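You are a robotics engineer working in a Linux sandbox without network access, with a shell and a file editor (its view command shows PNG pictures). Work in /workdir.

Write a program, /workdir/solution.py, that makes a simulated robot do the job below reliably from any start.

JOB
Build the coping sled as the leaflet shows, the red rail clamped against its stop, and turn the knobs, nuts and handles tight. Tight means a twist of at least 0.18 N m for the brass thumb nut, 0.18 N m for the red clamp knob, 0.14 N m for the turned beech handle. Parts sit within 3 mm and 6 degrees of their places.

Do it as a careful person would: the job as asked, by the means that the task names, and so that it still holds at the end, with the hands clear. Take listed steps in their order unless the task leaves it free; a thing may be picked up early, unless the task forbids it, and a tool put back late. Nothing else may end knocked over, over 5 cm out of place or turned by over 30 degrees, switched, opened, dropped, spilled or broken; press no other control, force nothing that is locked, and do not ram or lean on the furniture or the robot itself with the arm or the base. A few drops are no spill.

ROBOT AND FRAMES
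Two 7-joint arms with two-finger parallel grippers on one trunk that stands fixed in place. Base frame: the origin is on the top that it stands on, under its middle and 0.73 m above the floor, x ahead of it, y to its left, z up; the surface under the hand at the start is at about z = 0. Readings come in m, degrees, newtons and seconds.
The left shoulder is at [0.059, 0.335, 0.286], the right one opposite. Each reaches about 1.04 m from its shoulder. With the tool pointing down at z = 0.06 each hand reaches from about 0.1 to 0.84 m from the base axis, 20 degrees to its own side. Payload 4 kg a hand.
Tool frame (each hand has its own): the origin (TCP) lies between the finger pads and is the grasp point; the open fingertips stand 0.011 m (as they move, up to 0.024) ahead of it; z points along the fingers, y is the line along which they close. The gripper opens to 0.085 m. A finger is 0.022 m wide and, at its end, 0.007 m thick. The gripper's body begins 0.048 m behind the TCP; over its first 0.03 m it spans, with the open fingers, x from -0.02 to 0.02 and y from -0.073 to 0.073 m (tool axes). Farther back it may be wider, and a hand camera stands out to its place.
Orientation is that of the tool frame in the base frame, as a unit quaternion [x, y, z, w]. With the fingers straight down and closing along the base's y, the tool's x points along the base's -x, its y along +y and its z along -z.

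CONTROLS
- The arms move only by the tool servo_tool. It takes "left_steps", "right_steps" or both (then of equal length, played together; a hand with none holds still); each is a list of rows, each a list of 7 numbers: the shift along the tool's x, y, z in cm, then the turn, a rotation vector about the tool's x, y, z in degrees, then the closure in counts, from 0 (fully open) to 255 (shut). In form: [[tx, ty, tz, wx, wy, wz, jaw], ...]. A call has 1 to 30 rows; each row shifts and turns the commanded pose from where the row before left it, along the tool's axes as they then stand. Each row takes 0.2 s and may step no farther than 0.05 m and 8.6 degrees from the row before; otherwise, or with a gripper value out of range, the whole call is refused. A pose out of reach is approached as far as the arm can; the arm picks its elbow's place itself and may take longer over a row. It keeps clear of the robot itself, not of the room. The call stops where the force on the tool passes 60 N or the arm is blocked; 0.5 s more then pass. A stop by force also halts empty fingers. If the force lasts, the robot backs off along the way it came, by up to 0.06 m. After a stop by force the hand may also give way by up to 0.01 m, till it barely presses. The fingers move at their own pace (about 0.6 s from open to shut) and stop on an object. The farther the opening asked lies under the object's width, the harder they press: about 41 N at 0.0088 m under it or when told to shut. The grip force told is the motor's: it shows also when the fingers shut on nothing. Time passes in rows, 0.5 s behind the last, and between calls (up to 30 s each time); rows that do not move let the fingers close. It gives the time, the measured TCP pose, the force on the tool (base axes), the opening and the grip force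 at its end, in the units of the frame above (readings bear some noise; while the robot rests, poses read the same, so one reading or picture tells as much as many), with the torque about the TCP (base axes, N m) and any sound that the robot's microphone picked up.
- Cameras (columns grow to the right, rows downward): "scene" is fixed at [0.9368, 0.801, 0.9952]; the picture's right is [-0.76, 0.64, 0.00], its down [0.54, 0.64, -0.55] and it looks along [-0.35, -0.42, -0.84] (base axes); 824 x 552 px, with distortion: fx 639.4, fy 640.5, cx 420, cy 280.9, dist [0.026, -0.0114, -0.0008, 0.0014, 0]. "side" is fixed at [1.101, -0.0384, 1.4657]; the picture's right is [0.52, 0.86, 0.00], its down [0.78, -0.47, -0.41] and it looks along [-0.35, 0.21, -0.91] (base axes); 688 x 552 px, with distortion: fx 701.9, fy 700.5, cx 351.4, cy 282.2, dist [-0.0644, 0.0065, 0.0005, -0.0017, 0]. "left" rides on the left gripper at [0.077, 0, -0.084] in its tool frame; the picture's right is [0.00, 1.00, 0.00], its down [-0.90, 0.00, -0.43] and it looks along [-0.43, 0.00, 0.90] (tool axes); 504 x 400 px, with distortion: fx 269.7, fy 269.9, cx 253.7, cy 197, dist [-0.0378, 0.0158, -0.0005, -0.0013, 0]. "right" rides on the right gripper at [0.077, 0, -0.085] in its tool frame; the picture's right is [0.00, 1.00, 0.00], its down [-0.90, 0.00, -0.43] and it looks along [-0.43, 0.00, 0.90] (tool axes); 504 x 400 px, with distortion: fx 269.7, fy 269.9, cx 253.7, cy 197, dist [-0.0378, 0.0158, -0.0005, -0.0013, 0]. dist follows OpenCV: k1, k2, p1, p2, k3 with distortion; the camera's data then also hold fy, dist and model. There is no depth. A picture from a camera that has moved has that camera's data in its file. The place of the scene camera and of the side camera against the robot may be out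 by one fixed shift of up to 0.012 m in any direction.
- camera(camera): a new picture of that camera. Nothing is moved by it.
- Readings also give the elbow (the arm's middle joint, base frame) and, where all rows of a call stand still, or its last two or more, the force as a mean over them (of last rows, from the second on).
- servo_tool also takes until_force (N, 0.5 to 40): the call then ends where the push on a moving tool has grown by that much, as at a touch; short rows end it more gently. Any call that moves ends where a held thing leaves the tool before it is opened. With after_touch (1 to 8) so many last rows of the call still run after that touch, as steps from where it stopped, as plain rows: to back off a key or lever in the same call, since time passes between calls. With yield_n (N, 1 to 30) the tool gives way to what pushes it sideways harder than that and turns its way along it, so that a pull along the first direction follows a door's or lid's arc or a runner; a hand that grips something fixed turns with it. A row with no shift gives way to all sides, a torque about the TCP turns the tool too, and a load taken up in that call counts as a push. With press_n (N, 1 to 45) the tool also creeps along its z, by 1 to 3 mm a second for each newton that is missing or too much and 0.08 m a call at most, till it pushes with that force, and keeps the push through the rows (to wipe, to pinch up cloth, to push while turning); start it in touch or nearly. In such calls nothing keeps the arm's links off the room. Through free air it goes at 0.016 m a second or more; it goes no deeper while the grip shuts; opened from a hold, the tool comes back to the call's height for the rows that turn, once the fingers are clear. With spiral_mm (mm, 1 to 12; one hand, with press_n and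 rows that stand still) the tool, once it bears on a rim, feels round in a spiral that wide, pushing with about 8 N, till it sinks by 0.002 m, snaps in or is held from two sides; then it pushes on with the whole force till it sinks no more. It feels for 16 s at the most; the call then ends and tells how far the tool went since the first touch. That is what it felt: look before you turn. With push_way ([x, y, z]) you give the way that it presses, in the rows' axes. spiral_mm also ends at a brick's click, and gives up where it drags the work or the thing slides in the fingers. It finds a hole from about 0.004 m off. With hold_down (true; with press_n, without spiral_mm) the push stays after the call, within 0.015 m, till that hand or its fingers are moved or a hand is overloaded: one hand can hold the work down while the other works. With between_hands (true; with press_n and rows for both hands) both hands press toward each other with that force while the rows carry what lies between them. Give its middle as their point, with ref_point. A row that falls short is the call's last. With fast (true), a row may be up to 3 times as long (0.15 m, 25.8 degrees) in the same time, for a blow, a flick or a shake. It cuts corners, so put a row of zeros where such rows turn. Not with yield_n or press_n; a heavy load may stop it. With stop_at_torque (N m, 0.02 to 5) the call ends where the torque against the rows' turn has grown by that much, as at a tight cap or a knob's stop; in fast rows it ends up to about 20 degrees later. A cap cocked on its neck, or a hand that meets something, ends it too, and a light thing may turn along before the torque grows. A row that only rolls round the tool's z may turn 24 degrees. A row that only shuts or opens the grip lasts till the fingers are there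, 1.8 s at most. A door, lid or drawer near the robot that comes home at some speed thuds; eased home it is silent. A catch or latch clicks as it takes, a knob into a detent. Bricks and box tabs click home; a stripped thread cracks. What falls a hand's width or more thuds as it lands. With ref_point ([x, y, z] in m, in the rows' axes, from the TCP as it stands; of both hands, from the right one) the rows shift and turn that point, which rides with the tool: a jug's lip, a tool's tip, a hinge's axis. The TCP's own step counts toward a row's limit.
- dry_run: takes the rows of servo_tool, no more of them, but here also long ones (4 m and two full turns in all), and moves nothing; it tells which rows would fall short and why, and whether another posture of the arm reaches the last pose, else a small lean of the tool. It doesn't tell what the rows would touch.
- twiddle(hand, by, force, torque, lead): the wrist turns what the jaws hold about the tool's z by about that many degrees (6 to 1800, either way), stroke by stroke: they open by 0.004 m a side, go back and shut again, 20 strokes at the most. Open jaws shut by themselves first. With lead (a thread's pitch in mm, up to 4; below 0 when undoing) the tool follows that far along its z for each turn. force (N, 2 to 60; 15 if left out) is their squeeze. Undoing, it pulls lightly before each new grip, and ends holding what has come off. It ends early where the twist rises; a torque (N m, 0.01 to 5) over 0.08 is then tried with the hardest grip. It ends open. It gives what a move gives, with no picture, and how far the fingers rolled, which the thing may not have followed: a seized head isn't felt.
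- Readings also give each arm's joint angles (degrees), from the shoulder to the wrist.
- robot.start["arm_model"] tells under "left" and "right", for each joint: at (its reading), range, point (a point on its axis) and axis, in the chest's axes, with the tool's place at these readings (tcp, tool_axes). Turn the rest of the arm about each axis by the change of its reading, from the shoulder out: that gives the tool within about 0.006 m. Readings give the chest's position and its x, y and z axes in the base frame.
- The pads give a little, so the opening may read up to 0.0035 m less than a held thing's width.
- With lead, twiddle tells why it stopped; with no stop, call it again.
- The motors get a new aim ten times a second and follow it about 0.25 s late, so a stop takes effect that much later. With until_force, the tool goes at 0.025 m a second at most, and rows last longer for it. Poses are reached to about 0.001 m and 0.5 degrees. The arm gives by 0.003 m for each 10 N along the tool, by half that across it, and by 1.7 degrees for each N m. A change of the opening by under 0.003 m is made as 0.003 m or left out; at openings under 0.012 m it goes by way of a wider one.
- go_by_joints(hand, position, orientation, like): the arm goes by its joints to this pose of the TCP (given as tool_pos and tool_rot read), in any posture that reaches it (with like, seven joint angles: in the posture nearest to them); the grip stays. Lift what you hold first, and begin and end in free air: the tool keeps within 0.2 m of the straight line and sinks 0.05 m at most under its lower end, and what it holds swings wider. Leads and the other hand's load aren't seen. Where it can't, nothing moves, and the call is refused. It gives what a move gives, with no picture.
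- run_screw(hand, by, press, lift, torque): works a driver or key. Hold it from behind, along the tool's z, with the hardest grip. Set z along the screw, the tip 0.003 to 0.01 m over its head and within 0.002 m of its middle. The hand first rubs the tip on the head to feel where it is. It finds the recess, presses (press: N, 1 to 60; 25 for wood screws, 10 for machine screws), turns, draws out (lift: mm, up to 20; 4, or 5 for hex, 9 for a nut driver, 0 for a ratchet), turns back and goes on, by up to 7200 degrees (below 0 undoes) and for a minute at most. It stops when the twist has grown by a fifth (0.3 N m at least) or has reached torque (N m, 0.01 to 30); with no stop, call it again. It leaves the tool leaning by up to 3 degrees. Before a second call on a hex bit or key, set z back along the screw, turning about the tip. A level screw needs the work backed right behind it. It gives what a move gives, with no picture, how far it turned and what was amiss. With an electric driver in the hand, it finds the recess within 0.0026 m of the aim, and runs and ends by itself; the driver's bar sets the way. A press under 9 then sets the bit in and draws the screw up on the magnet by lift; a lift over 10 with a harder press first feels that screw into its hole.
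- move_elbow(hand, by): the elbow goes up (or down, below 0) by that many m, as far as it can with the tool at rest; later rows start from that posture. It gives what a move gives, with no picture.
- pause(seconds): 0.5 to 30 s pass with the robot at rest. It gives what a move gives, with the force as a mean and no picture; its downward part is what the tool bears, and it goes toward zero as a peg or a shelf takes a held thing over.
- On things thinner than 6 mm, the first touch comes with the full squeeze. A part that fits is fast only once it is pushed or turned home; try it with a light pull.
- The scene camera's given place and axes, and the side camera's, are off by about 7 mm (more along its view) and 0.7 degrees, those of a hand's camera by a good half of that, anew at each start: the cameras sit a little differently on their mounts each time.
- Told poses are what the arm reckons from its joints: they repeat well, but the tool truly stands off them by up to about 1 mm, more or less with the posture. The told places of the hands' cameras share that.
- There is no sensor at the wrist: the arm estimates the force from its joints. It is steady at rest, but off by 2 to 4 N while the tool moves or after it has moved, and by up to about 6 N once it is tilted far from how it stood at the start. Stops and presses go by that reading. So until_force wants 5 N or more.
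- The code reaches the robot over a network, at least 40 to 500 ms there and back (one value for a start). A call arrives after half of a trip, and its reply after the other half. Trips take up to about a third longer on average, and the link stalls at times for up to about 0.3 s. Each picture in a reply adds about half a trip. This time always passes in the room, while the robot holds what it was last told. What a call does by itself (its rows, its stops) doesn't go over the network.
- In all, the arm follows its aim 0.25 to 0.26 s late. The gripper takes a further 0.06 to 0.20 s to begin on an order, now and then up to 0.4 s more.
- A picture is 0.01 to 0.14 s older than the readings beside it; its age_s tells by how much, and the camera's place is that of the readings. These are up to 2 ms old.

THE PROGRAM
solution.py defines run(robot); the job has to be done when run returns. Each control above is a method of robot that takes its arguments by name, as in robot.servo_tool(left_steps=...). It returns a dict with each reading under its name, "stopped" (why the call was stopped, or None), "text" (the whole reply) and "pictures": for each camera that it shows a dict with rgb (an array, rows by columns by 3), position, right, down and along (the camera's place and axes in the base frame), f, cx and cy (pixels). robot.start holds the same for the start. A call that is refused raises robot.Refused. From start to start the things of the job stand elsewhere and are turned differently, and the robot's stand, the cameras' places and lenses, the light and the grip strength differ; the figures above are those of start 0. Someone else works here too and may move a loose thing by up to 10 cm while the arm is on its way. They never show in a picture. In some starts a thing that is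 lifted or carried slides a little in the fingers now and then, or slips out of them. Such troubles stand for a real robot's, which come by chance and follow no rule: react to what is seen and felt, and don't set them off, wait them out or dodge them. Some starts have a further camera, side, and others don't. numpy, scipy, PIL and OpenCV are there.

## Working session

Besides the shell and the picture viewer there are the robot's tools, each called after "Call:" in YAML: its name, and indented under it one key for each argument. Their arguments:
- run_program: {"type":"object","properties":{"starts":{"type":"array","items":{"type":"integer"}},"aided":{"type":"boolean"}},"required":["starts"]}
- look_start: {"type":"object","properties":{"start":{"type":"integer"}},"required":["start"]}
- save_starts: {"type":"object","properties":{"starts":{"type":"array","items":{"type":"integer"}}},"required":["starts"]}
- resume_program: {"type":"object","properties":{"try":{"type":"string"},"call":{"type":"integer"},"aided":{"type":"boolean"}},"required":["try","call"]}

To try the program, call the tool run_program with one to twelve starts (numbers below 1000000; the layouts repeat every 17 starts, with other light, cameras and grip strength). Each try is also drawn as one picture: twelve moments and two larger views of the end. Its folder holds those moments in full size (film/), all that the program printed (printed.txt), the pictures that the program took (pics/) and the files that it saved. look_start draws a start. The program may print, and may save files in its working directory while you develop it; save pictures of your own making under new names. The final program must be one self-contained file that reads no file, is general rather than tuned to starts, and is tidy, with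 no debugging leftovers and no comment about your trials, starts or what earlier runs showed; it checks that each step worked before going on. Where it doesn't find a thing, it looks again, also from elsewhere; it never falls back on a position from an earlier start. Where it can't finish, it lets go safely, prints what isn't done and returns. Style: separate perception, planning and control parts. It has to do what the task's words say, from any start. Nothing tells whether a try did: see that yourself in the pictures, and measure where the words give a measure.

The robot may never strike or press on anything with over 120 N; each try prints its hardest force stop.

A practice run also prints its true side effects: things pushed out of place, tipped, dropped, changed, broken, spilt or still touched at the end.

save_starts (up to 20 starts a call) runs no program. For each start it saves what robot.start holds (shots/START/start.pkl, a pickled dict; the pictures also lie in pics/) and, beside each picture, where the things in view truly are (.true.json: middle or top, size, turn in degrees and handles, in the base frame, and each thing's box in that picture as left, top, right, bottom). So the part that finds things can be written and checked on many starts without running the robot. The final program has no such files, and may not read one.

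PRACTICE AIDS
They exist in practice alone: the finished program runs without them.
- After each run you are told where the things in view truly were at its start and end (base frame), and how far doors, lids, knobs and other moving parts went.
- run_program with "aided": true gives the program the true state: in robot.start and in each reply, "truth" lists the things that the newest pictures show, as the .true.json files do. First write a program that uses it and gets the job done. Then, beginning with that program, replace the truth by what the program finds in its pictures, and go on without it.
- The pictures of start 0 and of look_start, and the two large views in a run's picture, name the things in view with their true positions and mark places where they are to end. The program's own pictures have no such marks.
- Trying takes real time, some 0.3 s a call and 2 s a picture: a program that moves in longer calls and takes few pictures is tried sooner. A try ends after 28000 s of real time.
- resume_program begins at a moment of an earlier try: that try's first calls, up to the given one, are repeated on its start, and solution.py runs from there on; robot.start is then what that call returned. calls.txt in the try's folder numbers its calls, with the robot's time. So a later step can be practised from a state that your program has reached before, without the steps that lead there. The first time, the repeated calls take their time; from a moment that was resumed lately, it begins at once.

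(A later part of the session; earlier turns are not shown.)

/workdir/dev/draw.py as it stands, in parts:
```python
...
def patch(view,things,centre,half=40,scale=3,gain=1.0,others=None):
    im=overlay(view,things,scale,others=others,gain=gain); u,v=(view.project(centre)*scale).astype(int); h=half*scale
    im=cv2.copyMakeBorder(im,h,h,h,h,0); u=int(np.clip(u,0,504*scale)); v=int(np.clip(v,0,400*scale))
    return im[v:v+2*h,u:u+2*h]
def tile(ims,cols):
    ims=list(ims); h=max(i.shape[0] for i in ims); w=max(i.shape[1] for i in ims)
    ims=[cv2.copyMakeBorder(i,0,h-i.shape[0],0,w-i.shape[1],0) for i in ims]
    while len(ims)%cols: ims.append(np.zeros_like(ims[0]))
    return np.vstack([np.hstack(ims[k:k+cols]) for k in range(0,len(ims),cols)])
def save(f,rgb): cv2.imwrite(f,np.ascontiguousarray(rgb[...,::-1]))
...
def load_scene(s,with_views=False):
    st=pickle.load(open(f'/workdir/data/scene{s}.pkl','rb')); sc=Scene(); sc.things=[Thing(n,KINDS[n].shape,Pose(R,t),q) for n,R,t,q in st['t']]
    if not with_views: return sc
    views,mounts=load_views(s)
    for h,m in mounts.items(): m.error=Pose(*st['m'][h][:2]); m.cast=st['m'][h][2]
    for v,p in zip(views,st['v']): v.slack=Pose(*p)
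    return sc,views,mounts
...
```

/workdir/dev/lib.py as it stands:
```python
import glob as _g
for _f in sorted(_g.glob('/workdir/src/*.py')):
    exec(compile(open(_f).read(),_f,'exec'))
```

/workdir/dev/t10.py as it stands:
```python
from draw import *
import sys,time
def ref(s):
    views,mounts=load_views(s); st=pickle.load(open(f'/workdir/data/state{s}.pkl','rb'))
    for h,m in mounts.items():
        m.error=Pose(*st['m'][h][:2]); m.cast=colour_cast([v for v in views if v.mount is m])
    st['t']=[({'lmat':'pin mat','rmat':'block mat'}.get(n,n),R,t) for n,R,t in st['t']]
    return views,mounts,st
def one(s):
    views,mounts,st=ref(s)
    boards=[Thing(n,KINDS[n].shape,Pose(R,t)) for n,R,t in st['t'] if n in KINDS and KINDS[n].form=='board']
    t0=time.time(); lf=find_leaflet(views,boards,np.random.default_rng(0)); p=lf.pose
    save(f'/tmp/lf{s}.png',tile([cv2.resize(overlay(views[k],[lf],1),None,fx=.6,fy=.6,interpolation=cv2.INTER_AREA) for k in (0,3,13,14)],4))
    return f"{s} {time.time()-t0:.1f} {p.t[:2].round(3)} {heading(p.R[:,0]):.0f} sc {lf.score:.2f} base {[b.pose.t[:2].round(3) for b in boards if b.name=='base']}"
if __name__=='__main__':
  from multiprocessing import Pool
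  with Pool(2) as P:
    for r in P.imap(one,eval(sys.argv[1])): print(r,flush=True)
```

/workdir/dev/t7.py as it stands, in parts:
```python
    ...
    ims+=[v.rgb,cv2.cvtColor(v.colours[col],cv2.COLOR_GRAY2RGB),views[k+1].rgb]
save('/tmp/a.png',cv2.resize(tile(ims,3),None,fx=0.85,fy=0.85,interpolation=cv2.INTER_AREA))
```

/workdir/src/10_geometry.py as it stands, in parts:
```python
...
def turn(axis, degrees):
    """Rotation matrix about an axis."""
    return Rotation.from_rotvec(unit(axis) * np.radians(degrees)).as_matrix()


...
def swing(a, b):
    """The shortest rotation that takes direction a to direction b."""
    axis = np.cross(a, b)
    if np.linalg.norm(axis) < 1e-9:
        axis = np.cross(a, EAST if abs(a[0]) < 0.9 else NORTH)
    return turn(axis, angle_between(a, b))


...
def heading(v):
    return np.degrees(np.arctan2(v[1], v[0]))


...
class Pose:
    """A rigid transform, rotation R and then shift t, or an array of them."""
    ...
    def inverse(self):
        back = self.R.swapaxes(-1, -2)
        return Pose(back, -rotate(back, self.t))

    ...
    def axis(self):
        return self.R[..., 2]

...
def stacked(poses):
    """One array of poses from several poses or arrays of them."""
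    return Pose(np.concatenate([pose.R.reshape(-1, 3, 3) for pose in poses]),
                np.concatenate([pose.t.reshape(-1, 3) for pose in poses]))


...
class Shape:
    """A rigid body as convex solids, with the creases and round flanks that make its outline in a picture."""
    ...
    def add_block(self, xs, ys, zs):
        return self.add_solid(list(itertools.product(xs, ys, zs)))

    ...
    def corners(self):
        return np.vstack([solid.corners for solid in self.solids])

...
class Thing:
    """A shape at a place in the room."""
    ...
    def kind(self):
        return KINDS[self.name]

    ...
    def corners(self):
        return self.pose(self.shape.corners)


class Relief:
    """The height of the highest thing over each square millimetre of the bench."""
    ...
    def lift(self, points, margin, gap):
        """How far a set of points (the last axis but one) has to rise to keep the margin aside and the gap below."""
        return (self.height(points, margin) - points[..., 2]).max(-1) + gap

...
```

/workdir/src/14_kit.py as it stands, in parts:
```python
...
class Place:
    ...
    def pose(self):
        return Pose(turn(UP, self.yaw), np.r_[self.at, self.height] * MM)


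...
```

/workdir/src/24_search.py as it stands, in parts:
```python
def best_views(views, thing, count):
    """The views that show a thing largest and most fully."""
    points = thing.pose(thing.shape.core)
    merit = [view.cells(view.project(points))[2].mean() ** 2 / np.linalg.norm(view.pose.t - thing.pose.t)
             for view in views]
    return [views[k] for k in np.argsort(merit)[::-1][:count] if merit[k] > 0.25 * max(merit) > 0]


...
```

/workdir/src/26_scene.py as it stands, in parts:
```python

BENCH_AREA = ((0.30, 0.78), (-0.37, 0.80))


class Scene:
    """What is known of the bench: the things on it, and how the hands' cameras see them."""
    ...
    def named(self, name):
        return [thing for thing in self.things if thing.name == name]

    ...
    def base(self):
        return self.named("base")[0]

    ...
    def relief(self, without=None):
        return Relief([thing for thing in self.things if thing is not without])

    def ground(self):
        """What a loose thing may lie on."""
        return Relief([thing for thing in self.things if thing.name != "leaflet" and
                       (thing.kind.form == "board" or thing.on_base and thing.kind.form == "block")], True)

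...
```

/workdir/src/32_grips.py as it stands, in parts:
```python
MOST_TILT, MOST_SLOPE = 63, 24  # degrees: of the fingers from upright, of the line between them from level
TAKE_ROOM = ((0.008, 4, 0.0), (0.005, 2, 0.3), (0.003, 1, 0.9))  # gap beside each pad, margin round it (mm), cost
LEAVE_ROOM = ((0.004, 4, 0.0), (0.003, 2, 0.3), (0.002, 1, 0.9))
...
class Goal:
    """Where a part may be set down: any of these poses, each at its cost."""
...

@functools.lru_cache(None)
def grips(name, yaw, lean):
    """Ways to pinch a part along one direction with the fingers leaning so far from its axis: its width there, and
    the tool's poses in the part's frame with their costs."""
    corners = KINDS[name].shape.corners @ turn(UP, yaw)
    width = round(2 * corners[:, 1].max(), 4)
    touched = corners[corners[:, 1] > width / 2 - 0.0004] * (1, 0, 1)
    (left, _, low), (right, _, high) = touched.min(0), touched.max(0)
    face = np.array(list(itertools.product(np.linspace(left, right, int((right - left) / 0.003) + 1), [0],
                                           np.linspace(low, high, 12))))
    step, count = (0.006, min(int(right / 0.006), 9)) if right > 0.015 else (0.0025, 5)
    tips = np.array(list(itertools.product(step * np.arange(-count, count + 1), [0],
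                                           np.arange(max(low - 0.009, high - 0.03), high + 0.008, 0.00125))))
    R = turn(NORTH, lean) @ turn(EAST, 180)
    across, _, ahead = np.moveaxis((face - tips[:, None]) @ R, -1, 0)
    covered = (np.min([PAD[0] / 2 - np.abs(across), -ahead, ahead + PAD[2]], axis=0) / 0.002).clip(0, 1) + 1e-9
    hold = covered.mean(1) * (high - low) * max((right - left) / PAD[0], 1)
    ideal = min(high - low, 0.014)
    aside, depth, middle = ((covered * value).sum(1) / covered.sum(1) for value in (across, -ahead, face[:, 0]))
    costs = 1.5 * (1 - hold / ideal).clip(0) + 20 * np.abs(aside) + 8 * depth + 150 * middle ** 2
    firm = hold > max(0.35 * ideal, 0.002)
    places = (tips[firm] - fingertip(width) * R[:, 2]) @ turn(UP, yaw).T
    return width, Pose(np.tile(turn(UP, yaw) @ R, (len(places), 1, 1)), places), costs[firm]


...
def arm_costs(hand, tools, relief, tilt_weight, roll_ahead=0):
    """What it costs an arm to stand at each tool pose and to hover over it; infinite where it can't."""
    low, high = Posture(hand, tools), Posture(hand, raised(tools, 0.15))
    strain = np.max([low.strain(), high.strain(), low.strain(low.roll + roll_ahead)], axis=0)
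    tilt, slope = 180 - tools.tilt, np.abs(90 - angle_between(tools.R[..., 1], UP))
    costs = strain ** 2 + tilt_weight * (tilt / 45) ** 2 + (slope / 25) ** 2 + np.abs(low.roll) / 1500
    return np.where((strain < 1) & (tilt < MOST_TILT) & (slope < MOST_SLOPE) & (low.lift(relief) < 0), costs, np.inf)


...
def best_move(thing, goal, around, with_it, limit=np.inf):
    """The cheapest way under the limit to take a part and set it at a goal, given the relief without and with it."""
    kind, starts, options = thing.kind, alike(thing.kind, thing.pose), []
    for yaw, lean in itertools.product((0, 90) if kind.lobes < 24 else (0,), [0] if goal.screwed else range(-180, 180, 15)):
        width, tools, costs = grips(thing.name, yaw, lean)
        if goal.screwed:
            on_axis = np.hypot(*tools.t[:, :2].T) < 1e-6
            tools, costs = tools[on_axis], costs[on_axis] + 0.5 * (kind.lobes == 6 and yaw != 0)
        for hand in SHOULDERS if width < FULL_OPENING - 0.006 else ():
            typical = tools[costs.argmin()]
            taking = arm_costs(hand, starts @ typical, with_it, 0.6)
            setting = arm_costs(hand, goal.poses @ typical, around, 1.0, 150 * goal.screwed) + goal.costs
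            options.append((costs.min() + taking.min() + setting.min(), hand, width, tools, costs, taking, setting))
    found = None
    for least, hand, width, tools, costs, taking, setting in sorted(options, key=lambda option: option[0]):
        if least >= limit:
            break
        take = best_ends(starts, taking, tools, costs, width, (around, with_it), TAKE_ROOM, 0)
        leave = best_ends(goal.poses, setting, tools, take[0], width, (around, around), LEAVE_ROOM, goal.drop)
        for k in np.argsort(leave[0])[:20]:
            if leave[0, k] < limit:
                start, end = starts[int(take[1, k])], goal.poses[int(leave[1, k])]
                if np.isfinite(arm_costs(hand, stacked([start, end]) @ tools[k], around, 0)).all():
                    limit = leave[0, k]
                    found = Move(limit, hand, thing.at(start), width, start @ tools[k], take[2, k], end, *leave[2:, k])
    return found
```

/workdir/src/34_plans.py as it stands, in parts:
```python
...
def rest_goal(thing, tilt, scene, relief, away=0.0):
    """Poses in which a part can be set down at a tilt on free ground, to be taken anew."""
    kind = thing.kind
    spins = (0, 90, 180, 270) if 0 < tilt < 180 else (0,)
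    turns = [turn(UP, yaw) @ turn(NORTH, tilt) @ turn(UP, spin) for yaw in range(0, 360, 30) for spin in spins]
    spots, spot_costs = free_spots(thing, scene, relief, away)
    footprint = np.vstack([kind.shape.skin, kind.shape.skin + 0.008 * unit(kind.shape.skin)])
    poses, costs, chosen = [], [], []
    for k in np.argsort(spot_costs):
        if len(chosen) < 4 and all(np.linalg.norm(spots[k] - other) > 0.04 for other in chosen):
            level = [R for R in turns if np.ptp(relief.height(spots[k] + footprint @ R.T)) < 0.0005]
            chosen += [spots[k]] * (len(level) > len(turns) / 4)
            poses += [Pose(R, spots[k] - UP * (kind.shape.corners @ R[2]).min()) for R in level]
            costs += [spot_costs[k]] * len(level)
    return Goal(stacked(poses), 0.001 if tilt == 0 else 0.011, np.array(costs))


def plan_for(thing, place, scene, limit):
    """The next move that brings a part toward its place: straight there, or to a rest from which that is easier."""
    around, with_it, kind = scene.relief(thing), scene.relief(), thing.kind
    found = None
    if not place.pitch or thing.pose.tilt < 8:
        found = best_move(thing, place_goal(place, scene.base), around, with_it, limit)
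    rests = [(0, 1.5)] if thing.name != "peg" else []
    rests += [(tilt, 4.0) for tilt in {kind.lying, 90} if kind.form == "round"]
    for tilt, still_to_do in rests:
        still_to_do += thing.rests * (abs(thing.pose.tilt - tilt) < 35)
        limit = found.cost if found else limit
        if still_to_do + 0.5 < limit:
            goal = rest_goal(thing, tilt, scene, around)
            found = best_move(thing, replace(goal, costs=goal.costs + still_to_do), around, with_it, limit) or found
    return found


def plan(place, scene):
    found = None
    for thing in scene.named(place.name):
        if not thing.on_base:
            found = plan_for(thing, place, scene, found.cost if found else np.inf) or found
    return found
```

```bash
cd /workdir && python3 - <<'E'
p='src/26_scene.py'; s=open(p).read()
s=s.replace('''        return Relief([thing for thing in self.things if thing is not without])
''','''        return Relief([thing for thing in self.things if thing is not without] + [BEYOND])
''')
s=s.replace('''BENCH_AREA = ((0.30, 0.78), (-0.37, 0.80))
''','''BENCH_AREA = ((0.30, 0.78), (-0.37, 0.80))
BEYOND = Thing("the rest of the bench", Shape().add_block((100, 850), (-600, -380), (0, 60))
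               .add_block((100, 400), (-600, -560), (0, 280)), Pose())
''')
open(p,'w').write(s)
E
cd dev && cat > p1.py <<'E'
from draw import *
import sys,time
def level(sc):
    g=sc.ground()
    for t in sc.things:
        if t.kind.form!='board' and t.pose.tilt<4: t.pose=Pose(swing(t.pose.axis,UP)@t.pose.R,t.pose.t)
def sim(s):
    sc=load_scene(s); level(sc); out=[]; T=0; n=0
    for pl in LEAFLET:
        for k in range(5):
            t0=time.time(); m=plan(pl,sc); dt=time.time()-t0; T+=dt
            if m is None: out.append(f'{pl.name}:NONE'); break
            th=min(sc.named(pl.name),key=lambda t:np.linalg.norm(t.pose.t-m.thing.pose.t))
            tool=m.goal@m.thing.pose.inverse()@m.take; n+=1
            final=np.linalg.norm(m.goal.t-(sc.base.pose@pl.pose).t)<1e-4
            if m.cost>1.2 or not final or dt>4:
                out.append(f"{pl.name}{'' if final else '>rest%d'%round(m.goal.tilt)}:{m.hand[0]} c{m.cost:.1f} t{180-m.take.tilt:.0f}/{180-tool.tilt:.0f}"+(f" g{m.take_gap*1000:.0f}" if m.take_gap<0.007 else '')+(f" d{m.drop*1000:.0f}" if m.drop>0.0005 else '')+(f" {dt:.0f}s" if dt>4 else ''))
            th.pose=m.goal; th.rests+=1
            if final: th.on_base=pl.pose; break
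    return f'{s} n={n} T={T:.0f}: '+'; '.join(out)
if __name__=='__main__':
  from multiprocessing import Pool
  with Pool(2) as P:
    for r in P.imap(sim,eval(sys.argv[1])): print(r,flush=True)
E
export OMP_NUM_THREADS=1 OPENBLAS_NUM_THREADS=1; sleep 120; cat /tmp/t4.log | tail -11; timeout 400 python3 p1.py "[0,1]"
```

```text
1 t=34 dm=0.1 leaf [0.348 0.176] 2 miss={} pin.52 lea.65 peg.51 [peg off 3 tilt 72/64]
2 t=33 dm=0.1 leaf [0.349 0.259] 5 miss={} pin.51 blo.64 lea.65
3 t=32 dm=0.2 leaf [0.359 0.113] -2 miss={} pin.55 lea.63
4 t=34 dm=0.2 leaf [0.357 0.189] -2 miss={} pin.49 lea.62 pil.59
5 t=32 dm=0.2 leaf [0.366 0.207] 0 miss={} pin.48 blo.58 lea.60
6 t=36 dm=0.1 leaf [0.358 0.162] 1 miss={} pin.55 blo.51 lea.63 nut.64 pil.51
7 t=36 dm=0.2 leaf [0.351 0.254] 7 miss={} pin.53 lea.55 pil.54
8 t=36 dm=0.3 leaf [0.366 0.257] 1 miss={} pin.50 lea.51
9 t=41 dm=0.1 leaf [0.356 0.204] -1 miss={} bas.65 pin.53 blo.64 lea.46 kno.53 nut.52 col.62
10 t=39 dm=0.8 leaf [0.377 0.128] -2 miss={} pin.52 blo.63 lea.56 peg.52 peg.48
11 t=33 dm=0.1 leaf [0.351 0.155] -2 miss={} pin.51 lea.66
0 n=22 T=35: fence:l c0.7 t0/0 4s; rail:l c1.3 t0/0 4s; collar:l c0.4 t0/0 4s; pillar:l c2.6 t46/45; handle>rest0:r c3.6 t44/45; handle>rest0:l c4.3 t27/60
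1 n=25 T=35: fence:r c1.4 t15/15; peg:r c2.6 t27/45 g5 d6; collar:l c3.0 t11/45; nut>rest0:l c2.6 t1/15; handle>rest0:l c4.0 t44/45; handle>rest88:l c4.1 t1/2; handle>rest88:l c5.1 t2/2; handle>rest0:l c5.5 t31/60/workdir/src/12_hand.py:9: RuntimeWarning: invalid value encountered in sqrt
  return 0.0111 + np.sqrt(0.0575 ** 2 - (0.037 - (FULL_OPENING - width) / 2) ** 2) - 0.044
/workdir/src/12_hand.py:9: RuntimeWarning: invalid value encountered in sqrt
  return 0.0111 + np.sqrt(0.0575 ** 2 - (0.037 - (FULL_OPENING - width) / 2) ** 2) - 0.044
```

```bash
cd /workdir && python3 - <<'E'
p='src/34_plans.py'; s=open(p).read()
s=s.replace("[(tilt, 4.0) for","[(tilt, 6.0) for")
open(p,'w').write(s)
p='src/32_grips.py'; s=open(p).read()
s=s.replace('''    for yaw, lean in itertools.product((0, 90) if kind.lobes < 24 else (0,), [0] if goal.screwed else range(-180, 180, 15)):
''','''    yaws = [yaw for yaw in (0, 90)[:1 + (kind.lobes < 24)] if width_across(kind, yaw) < FULL_OPENING - 0.006]
    for yaw, lean in itertools.product(yaws, [0] if goal.screwed else range(-180, 180, 15)):
''')
s=s.replace("for hand in SHOULDERS if width < FULL_OPENING - 0.006 else ():","for hand in SHOULDERS:")
s=s.replace('''@functools.lru_cache(None)
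def grips''','''def width_across(kind, yaw):
    return round(np.ptp(kind.shape.corners @ turn(UP, yaw)[:, 1]), 4)


@functools.lru_cache(None)
def grips''')
s=s.replace('''    corners = KINDS[name].shape.corners @ turn(UP, yaw)
    width = round(2 * corners[:, 1].max(), 4)
''','''    corners, width = KINDS[name].shape.corners @ turn(UP, yaw), width_across(KINDS[name], yaw)
''')
s=s.replace('''    return np.where((strain < 1) & (tilt < MOST_TILT) & (slope < MOST_SLOPE) & (low.lift(relief) < 0), costs, np.inf)
''','''    own_side = np.all([(spot[..., 1] - SHOULDERS[hand][1]) * np.sign(-SHOULDERS[hand][1]) < MOST_CROSSING
                       for spot in (tools.t, low.wrist)], axis=0)
    possible = own_side & (strain < 1) & (tilt < MOST_TILT) & (slope < MOST_SLOPE) & (low.lift(relief) < 0)
    return np.where(possible, costs, np.inf)
''')
s=s.replace('''TAKE_ROOM =''','''MOST_CROSSING = 0.65  # how far a hand may go from its shoulder toward the other arm's side
TAKE_ROOM =''')
open(p,'w').write(s)
E
cd dev; export OMP_NUM_THREADS=1 OPENBLAS_NUM_THREADS=1; tail -5 /tmp/t4.log; timeout 560 python3 p1.py "range(17)"
```

```text
9 t=41 dm=0.1 leaf [0.356 0.204] -1 miss={} bas.65 pin.53 blo.64 lea.46 kno.53 nut.52 col.62
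10 t=39 dm=0.8 leaf [0.377 0.128] -2 miss={} pin.52 blo.63 lea.56 peg.52 peg.48
11 t=33 dm=0.1 leaf [0.351 0.155] -2 miss={} pin.51 lea.66
12 t=46 dm=0.2 leaf [0.354 0.257] 0 miss={} pin.51 lea.63 pil.54
13 t=47 dm=0.1 leaf [0.371 0.225] -2 miss={} pin.56 lea.58 pil.56
0 n=22 T=32: fence:l c0.7 t0/0 4s; rail:l c1.3 t0/0; pillar:l c2.6 t46/45; handle>rest0:l c3.8 t44/45; handle>rest0:l c4.3 t27/60
1 n=23 T=31: fence:r c1.4 t15/15; peg:r c2.6 t27/45 g5 d6; collar:l c3.0 t11/45; nut>rest0:l c2.6 t1/15; handle>rest0:l c4.0 t44/45; handle>rest0:l c4.9 t32/60
2 n=24 T=21: knob>rest90:l c8.5 t45/45; knob>rest0:l c4.3 t30/60; handle>rest0:l c3.8 t44/45; handle>rest0:l c4.0 t44/45
3 n=22 T=17: rail:l c1.3 t0/0; peg:r c2.5 t38/45 d5; visor:l c1.9 t30/30; handle>rest0:l c4.0 t44/45; handle>rest0:l c4.0 t44/45
4 n=22 T=16: handle>rest0:l c3.5 t44/45; handle>rest0:l c4.1 t29/60
5 n=22 T=22: collar:l c0.4 t0/0 4s; knob>rest0:l c2.8 t27/30; handle>rest0:l c3.6 t43/45
6 n=28 T=24: backer:r c1.3 t30/30; rail:l c1.4 t0/0; peg>rest90:r c6.5 t7/0; peg:l c3.2 t45/45 d8; knob>rest90:l c6.3 t1/0; knob>rest90:l c7.3 t0/0; knob>rest90:l c8.3 t0/0; knob>rest90:l c9.3 t0/0; knob>rest90:l c10.3 t0/0; pillar:l c3.2 t32/60; nut>rest0:l c3.4 t3/45; handle>rest0:l c3.9 t44/45; handle>rest0:l c4.4 t29/60
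7 n=24 T=18: fence:l c1.2 t0/0; knob>rest0:l c2.8 t42/15; knob>rest0:l c3.7 t14/45; handle>rest0:l c4.2 t29/60; handle>rest0:l c4.8 t44/45
8 n=23 T=11: rail:r c1.2 t0/0; collar:l c1.3 t10/30; nut>rest0:l c2.3 t1/15; handle>rest0:l c3.9 t42/45; handle>rest0:l c4.0 t44/45
9 n=30 T=17: fence:r c1.8 t14/30 g5 d3; collar:l c1.5 t16/30; collar:l c4.0 t33/60 d13; knob>rest90:l c6.7 t15/15; knob>rest90:l c7.3 t0/0; knob>rest90:l c8.3 t0/0; knob>rest90:l c9.3 t0/0; knob>rest90:l c10.3 t0/0; nut>rest90:l c6.8 t16/15; nut>rest90:l c7.4 t0/0; nut>rest44:l c7.7 t0/46; nut>rest0:l c2.4 t29/15; handle>rest0:l c3.6 t32/45; handle>rest0:l c3.7 t44/45
10 n=21 T=15: peg:r c2.9 t40/45 d6; peg:NONE; knob>rest0:l c4.3 t29/60; handle>rest0:l c4.2 t29/60
11 n=21 T=11: fence:r c1.6 t20/30 d2; rail:l c1.4 t0/0; pillar:l c3.3 t30/60; handle>rest0:l c3.8 t44/45
12 n=24 T=11: fence:r c1.5 t15/15 g5; rail:l c1.3 t0/0; collar:l c5.0 t31/60 d13; knob>rest90:l c8.6 t44/45; knob>rest0:l c3.6 t45/45; handle>rest0:l c3.7 t44/45; handle>rest0:l c4.5 t31/60
13 n=27 T=13: knob>rest90:l c6.7 t16/15; knob>rest90:l c7.3 t0/0; knob>rest90:l c8.3 t0/0; knob>rest90:l c9.3 t0/0; knob>rest90:l c10.3 t0/0; nut>rest0:l c2.6 t1/15; handle>rest0:l c3.9 t44/45; handle>rest0:l c4.2 t29/60
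14 n=24 T=14: rail:l c1.5 t0/0; peg>rest90:l c8.8 t59/30 d4; peg>rest82:l c7.1 t0/8; peg:r c2.9 t22/60 d8; handle>rest0:l c4.5 t44/45; handle>rest0:l c4.2 t28/60
15 n=23 T=11: fence:r c1.2 t15/15; rail:l c1.3 t0/0; peg:r c2.7 t21/60 d8; pillar>rest90:l c6.4 t2/0; pillar>rest0:l c4.7 t30/60; handle>rest0:l c4.1 t42/45
16 n=23 T=11: fence:l c1.7 t8/15 g5 d3; knob>rest0:l c4.8 t2/60; pillar:l c3.9 t29/60; handle>rest0:l c3.2 t48/30; handle>rest0:l c3.7 t42/45
```

```bash
cd /workdir && python3 - <<'E'
p='src/34_plans.py'; s=open(p).read()
s=s.replace('''    return Goal(stacked(poses), 0.001 if tilt == 0 else 0.011, np.array(costs))
''','''    poses = stacked(poses)
    if tilt == 0:
        return Goal(poses, 0.001, np.array(costs))
    from_top = Pose([turn(UP, heading(axis)) @ turn(NORTH, 225) for axis in poses.axis], poses.t)
    return Goal(poses, 0.011, costs + 2 * arm_costs("left", from_top, relief, 0))
''')
open(p,'w').write(s)
E
cd dev; export OMP_NUM_THREADS=1 OPENBLAS_NUM_THREADS=1; tail -3 /tmp/t4.log; timeout 560 python3 p1.py "[6,9,13,14]"; cat > t9.py <<'E'
from t10 import *
ims=[]
for s,n in ((10,'peg'),(1,'peg'),(14,'peg'),(9,'nut'),(9,'collar'),(12,'collar')):
    sc,views,mounts=load_scene(s,True)
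    for f in sc.named(n):
        if f.pose.tilt>10:
            print(s,n,f.pose.t.round(3),f.pose.axis.round(2),round(f.score,2))
            vs=best_views(views,f,4)
            ims+=[patch(v,[f],f.pose.t,50,2,others=sc.things) for v in (vs+vs)[:3]]
save('/tmp/a.png',tile(ims,6))
E
python3 t9.py
```

```text
14 t=59 dm=0.1 leaf [0.363 0.235] -2 miss={} pin.52 lea.49
15 t=63 dm=0.3 leaf [0.354 0.155] 0 miss={} pin.52 lea.63 peg.58 pil.49
16 t=75 dm=0.1 leaf [0.35  0.228] -0 miss={} pin.51 lea.60 pil.44
6 n=26 T=21: backer:r c1.3 t30/30; rail:l c1.4 t0/0; peg>rest90:r c7.0 t7/0; peg:l c3.1 t45/45 d8; knob>rest90:l c6.7 t1/0; knob>rest0:l c3.7 t45/45; pillar:l c3.2 t32/60; nut>rest0:l c3.4 t3/45; handle>rest0:l c3.9 t44/45; handle>rest0:l c4.4 t29/60
9 n=26 T=19: fence:r c1.8 t14/30 g5 d3; collar:l c1.5 t16/30; collar:l c4.0 t33/60 d13; knob>rest90:l c7.1 t15/15; knob>rest0:l c3.7 t45/45; nut>rest90:l c7.1 t16/15; nut>rest0:l c4.0 t45/45; handle>rest0:l c3.5 t32/45; handle>rest0:l c3.7 t44/45
13 n=25 T=11: knob>rest90:l c7.0 t16/15; knob>rest0:l c3.6 t45/45; nut>rest0:l c2.6 t1/15; handle>rest0:l c3.9 t44/45; handle>rest0:l c4.2 t29/60
14 n=23 T=13: rail:l c1.5 t0/0; peg>rest90:l c9.3 t59/30 d4; peg:l c3.1 t45/45 d8; handle>rest0:l c4.5 t44/45; handle>rest0:l c4.2 t28/60
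10 peg [0.457 0.07  0.006] [-0.29 -0.95  0.14] 0.52
10 peg [ 0.361 -0.105  0.007] [ 1.   -0.04  0.08] 0.48
1 peg [ 0.384 -0.111  0.014] [ 0.91 -0.27  0.31] 0.51
14 peg [0.58  0.018 0.022] [-0.02 -0.01 -1.  ] 0.64
9 nut [0.718 0.511 0.013] [ 1.   -0.04  0.02] 0.52
9 collar [0.561 0.363 0.01 ] [-0.03 -0.72  0.69] 0.69
9 collar [0.381 0.437 0.009] [-1.    0.01  0.04] 0.62
12 collar [0.677 0.351 0.009] [-0.07 -0.57  0.82] 0.73
12 collar [0.719 0.583 0.009] [ 1.   -0.01  0.03] 0.68
```

View /tmp/a.png

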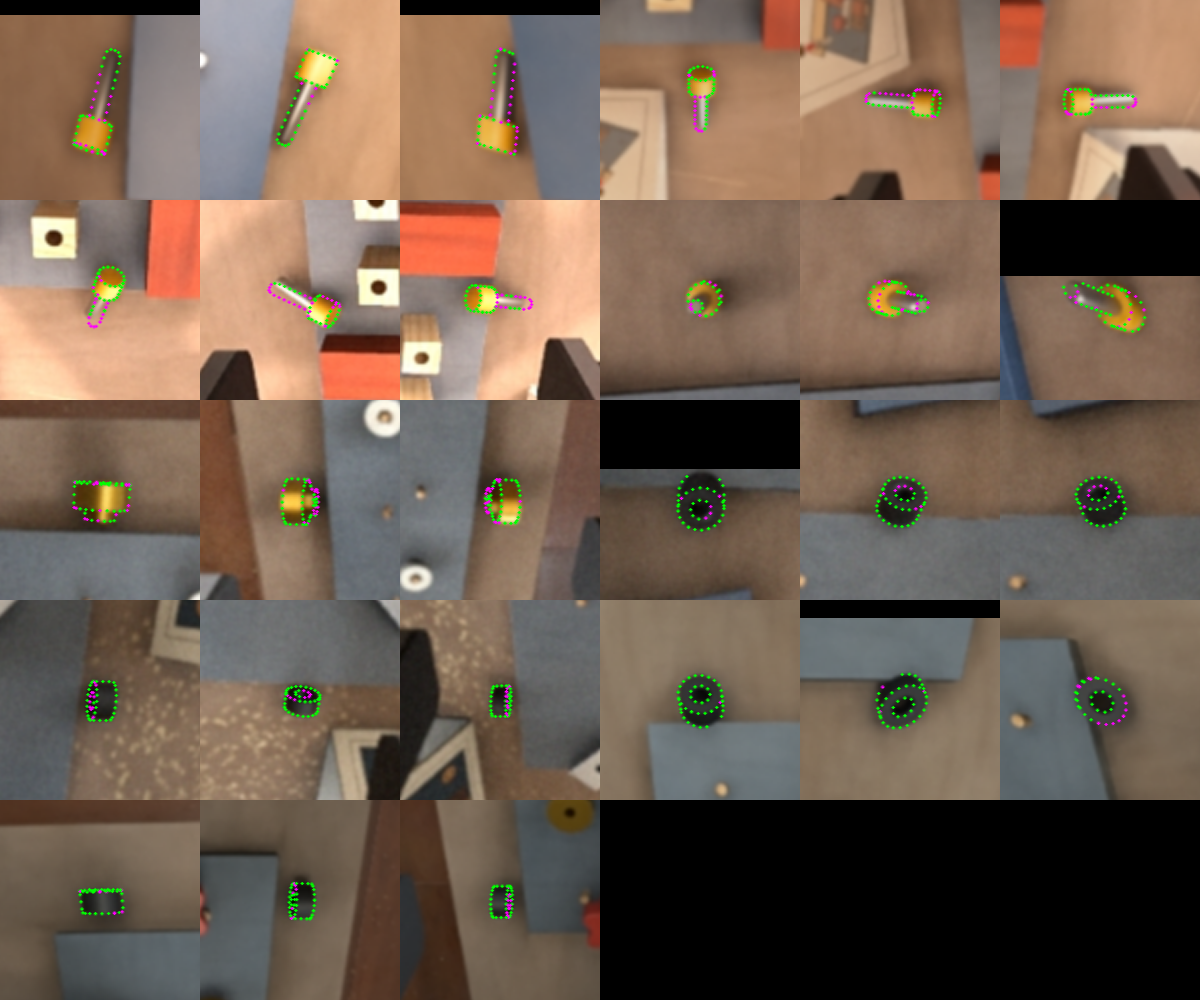

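```bash
cd /workdir && python3 - <<'E'
p='src/32_grips.py'; s=open(p).read()
a=s.index('def width_across'); b=s.index('    face = np.array(list(')
s=s[:a]+'''def width_across(kind, across):
    return round(np.ptp(kind.shape.corners[:, across]), 4)


@functools.lru_cache(None)
def grips(name, across, lean):
    """Ways to pinch a part across one of its axes with the fingers leaning so far: its width there, and the tool's
    poses in the part's frame with their costs."""
    frame, width = swing(NORTH, np.eye(3)[across]), width_across(KINDS[name], across)
    corners = KINDS[name].shape.corners @ frame
    sides = [corners[side * corners[:, 1] > width / 2 - 0.0004] for side in (-1, 1)]
    left, _, low = np.max([side.min(0) for side in sides], axis=0)
    right, _, high = np.min([side.max(0) for side in sides], axis=0)
'''+s[b:]
s=s.replace("across, _, ahead = np.moveaxis","sideways, _, ahead = np.moveaxis").replace("np.abs(across), -ahead","np.abs(sideways), -ahead").replace("in (across, -ahead, face","in (sideways, -ahead, face")
s=s.replace("@ turn(UP, yaw).T\n","@ frame.T\n").replace("np.tile(turn(UP, yaw) @ R,","np.tile(frame @ R,")
a=s.index('    yaws = ['); b=s.index('        for hand in SHOULDERS:')
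s=s[:a]+'''    axes = [across for across in range(kind.lobes == 24, 3) if width_across(kind, across) < FULL_OPENING - 0.006]
    for across, lean in itertools.product(axes, [0] if goal.screwed else range(-180, 180, 15)):
        width, tools, costs = grips(thing.name, across, lean)
        costs = costs + 1.5 * (across == 2)
        if goal.screwed:
            on_axis = (np.hypot(*tools.t[:, :2].T) < 1e-6) & (across == 1)
            tools, costs = tools[on_axis], costs[on_axis]
'''+s[b:]
s=s.replace("        for hand in SHOULDERS:","        for hand in SHOULDERS if len(costs) else ():")
open(p,'w').write(s)
E
cd dev; export OMP_NUM_THREADS=1 OPENBLAS_NUM_THREADS=1; timeout 560 python3 p1.py "[10,15]"
```

```text
10 n=23 T=29: peg:r c2.9 t40/45 d6 7s; peg>rest90:r c9.7 t8/0 g5 6s; peg:l c4.2 t30/60 g5 d13; knob>rest0:l c4.3 t29/60; handle>rest0:l c4.2 t29/60
15 n=22 T=18: fence:r c1.2 t15/15; rail:l c1.3 t0/0; peg:r c2.7 t21/60 d8; pillar>rest90:l c7.1 t2/0; pillar:l c2.2 t45/45; handle>rest0:l c4.1 t42/45
```

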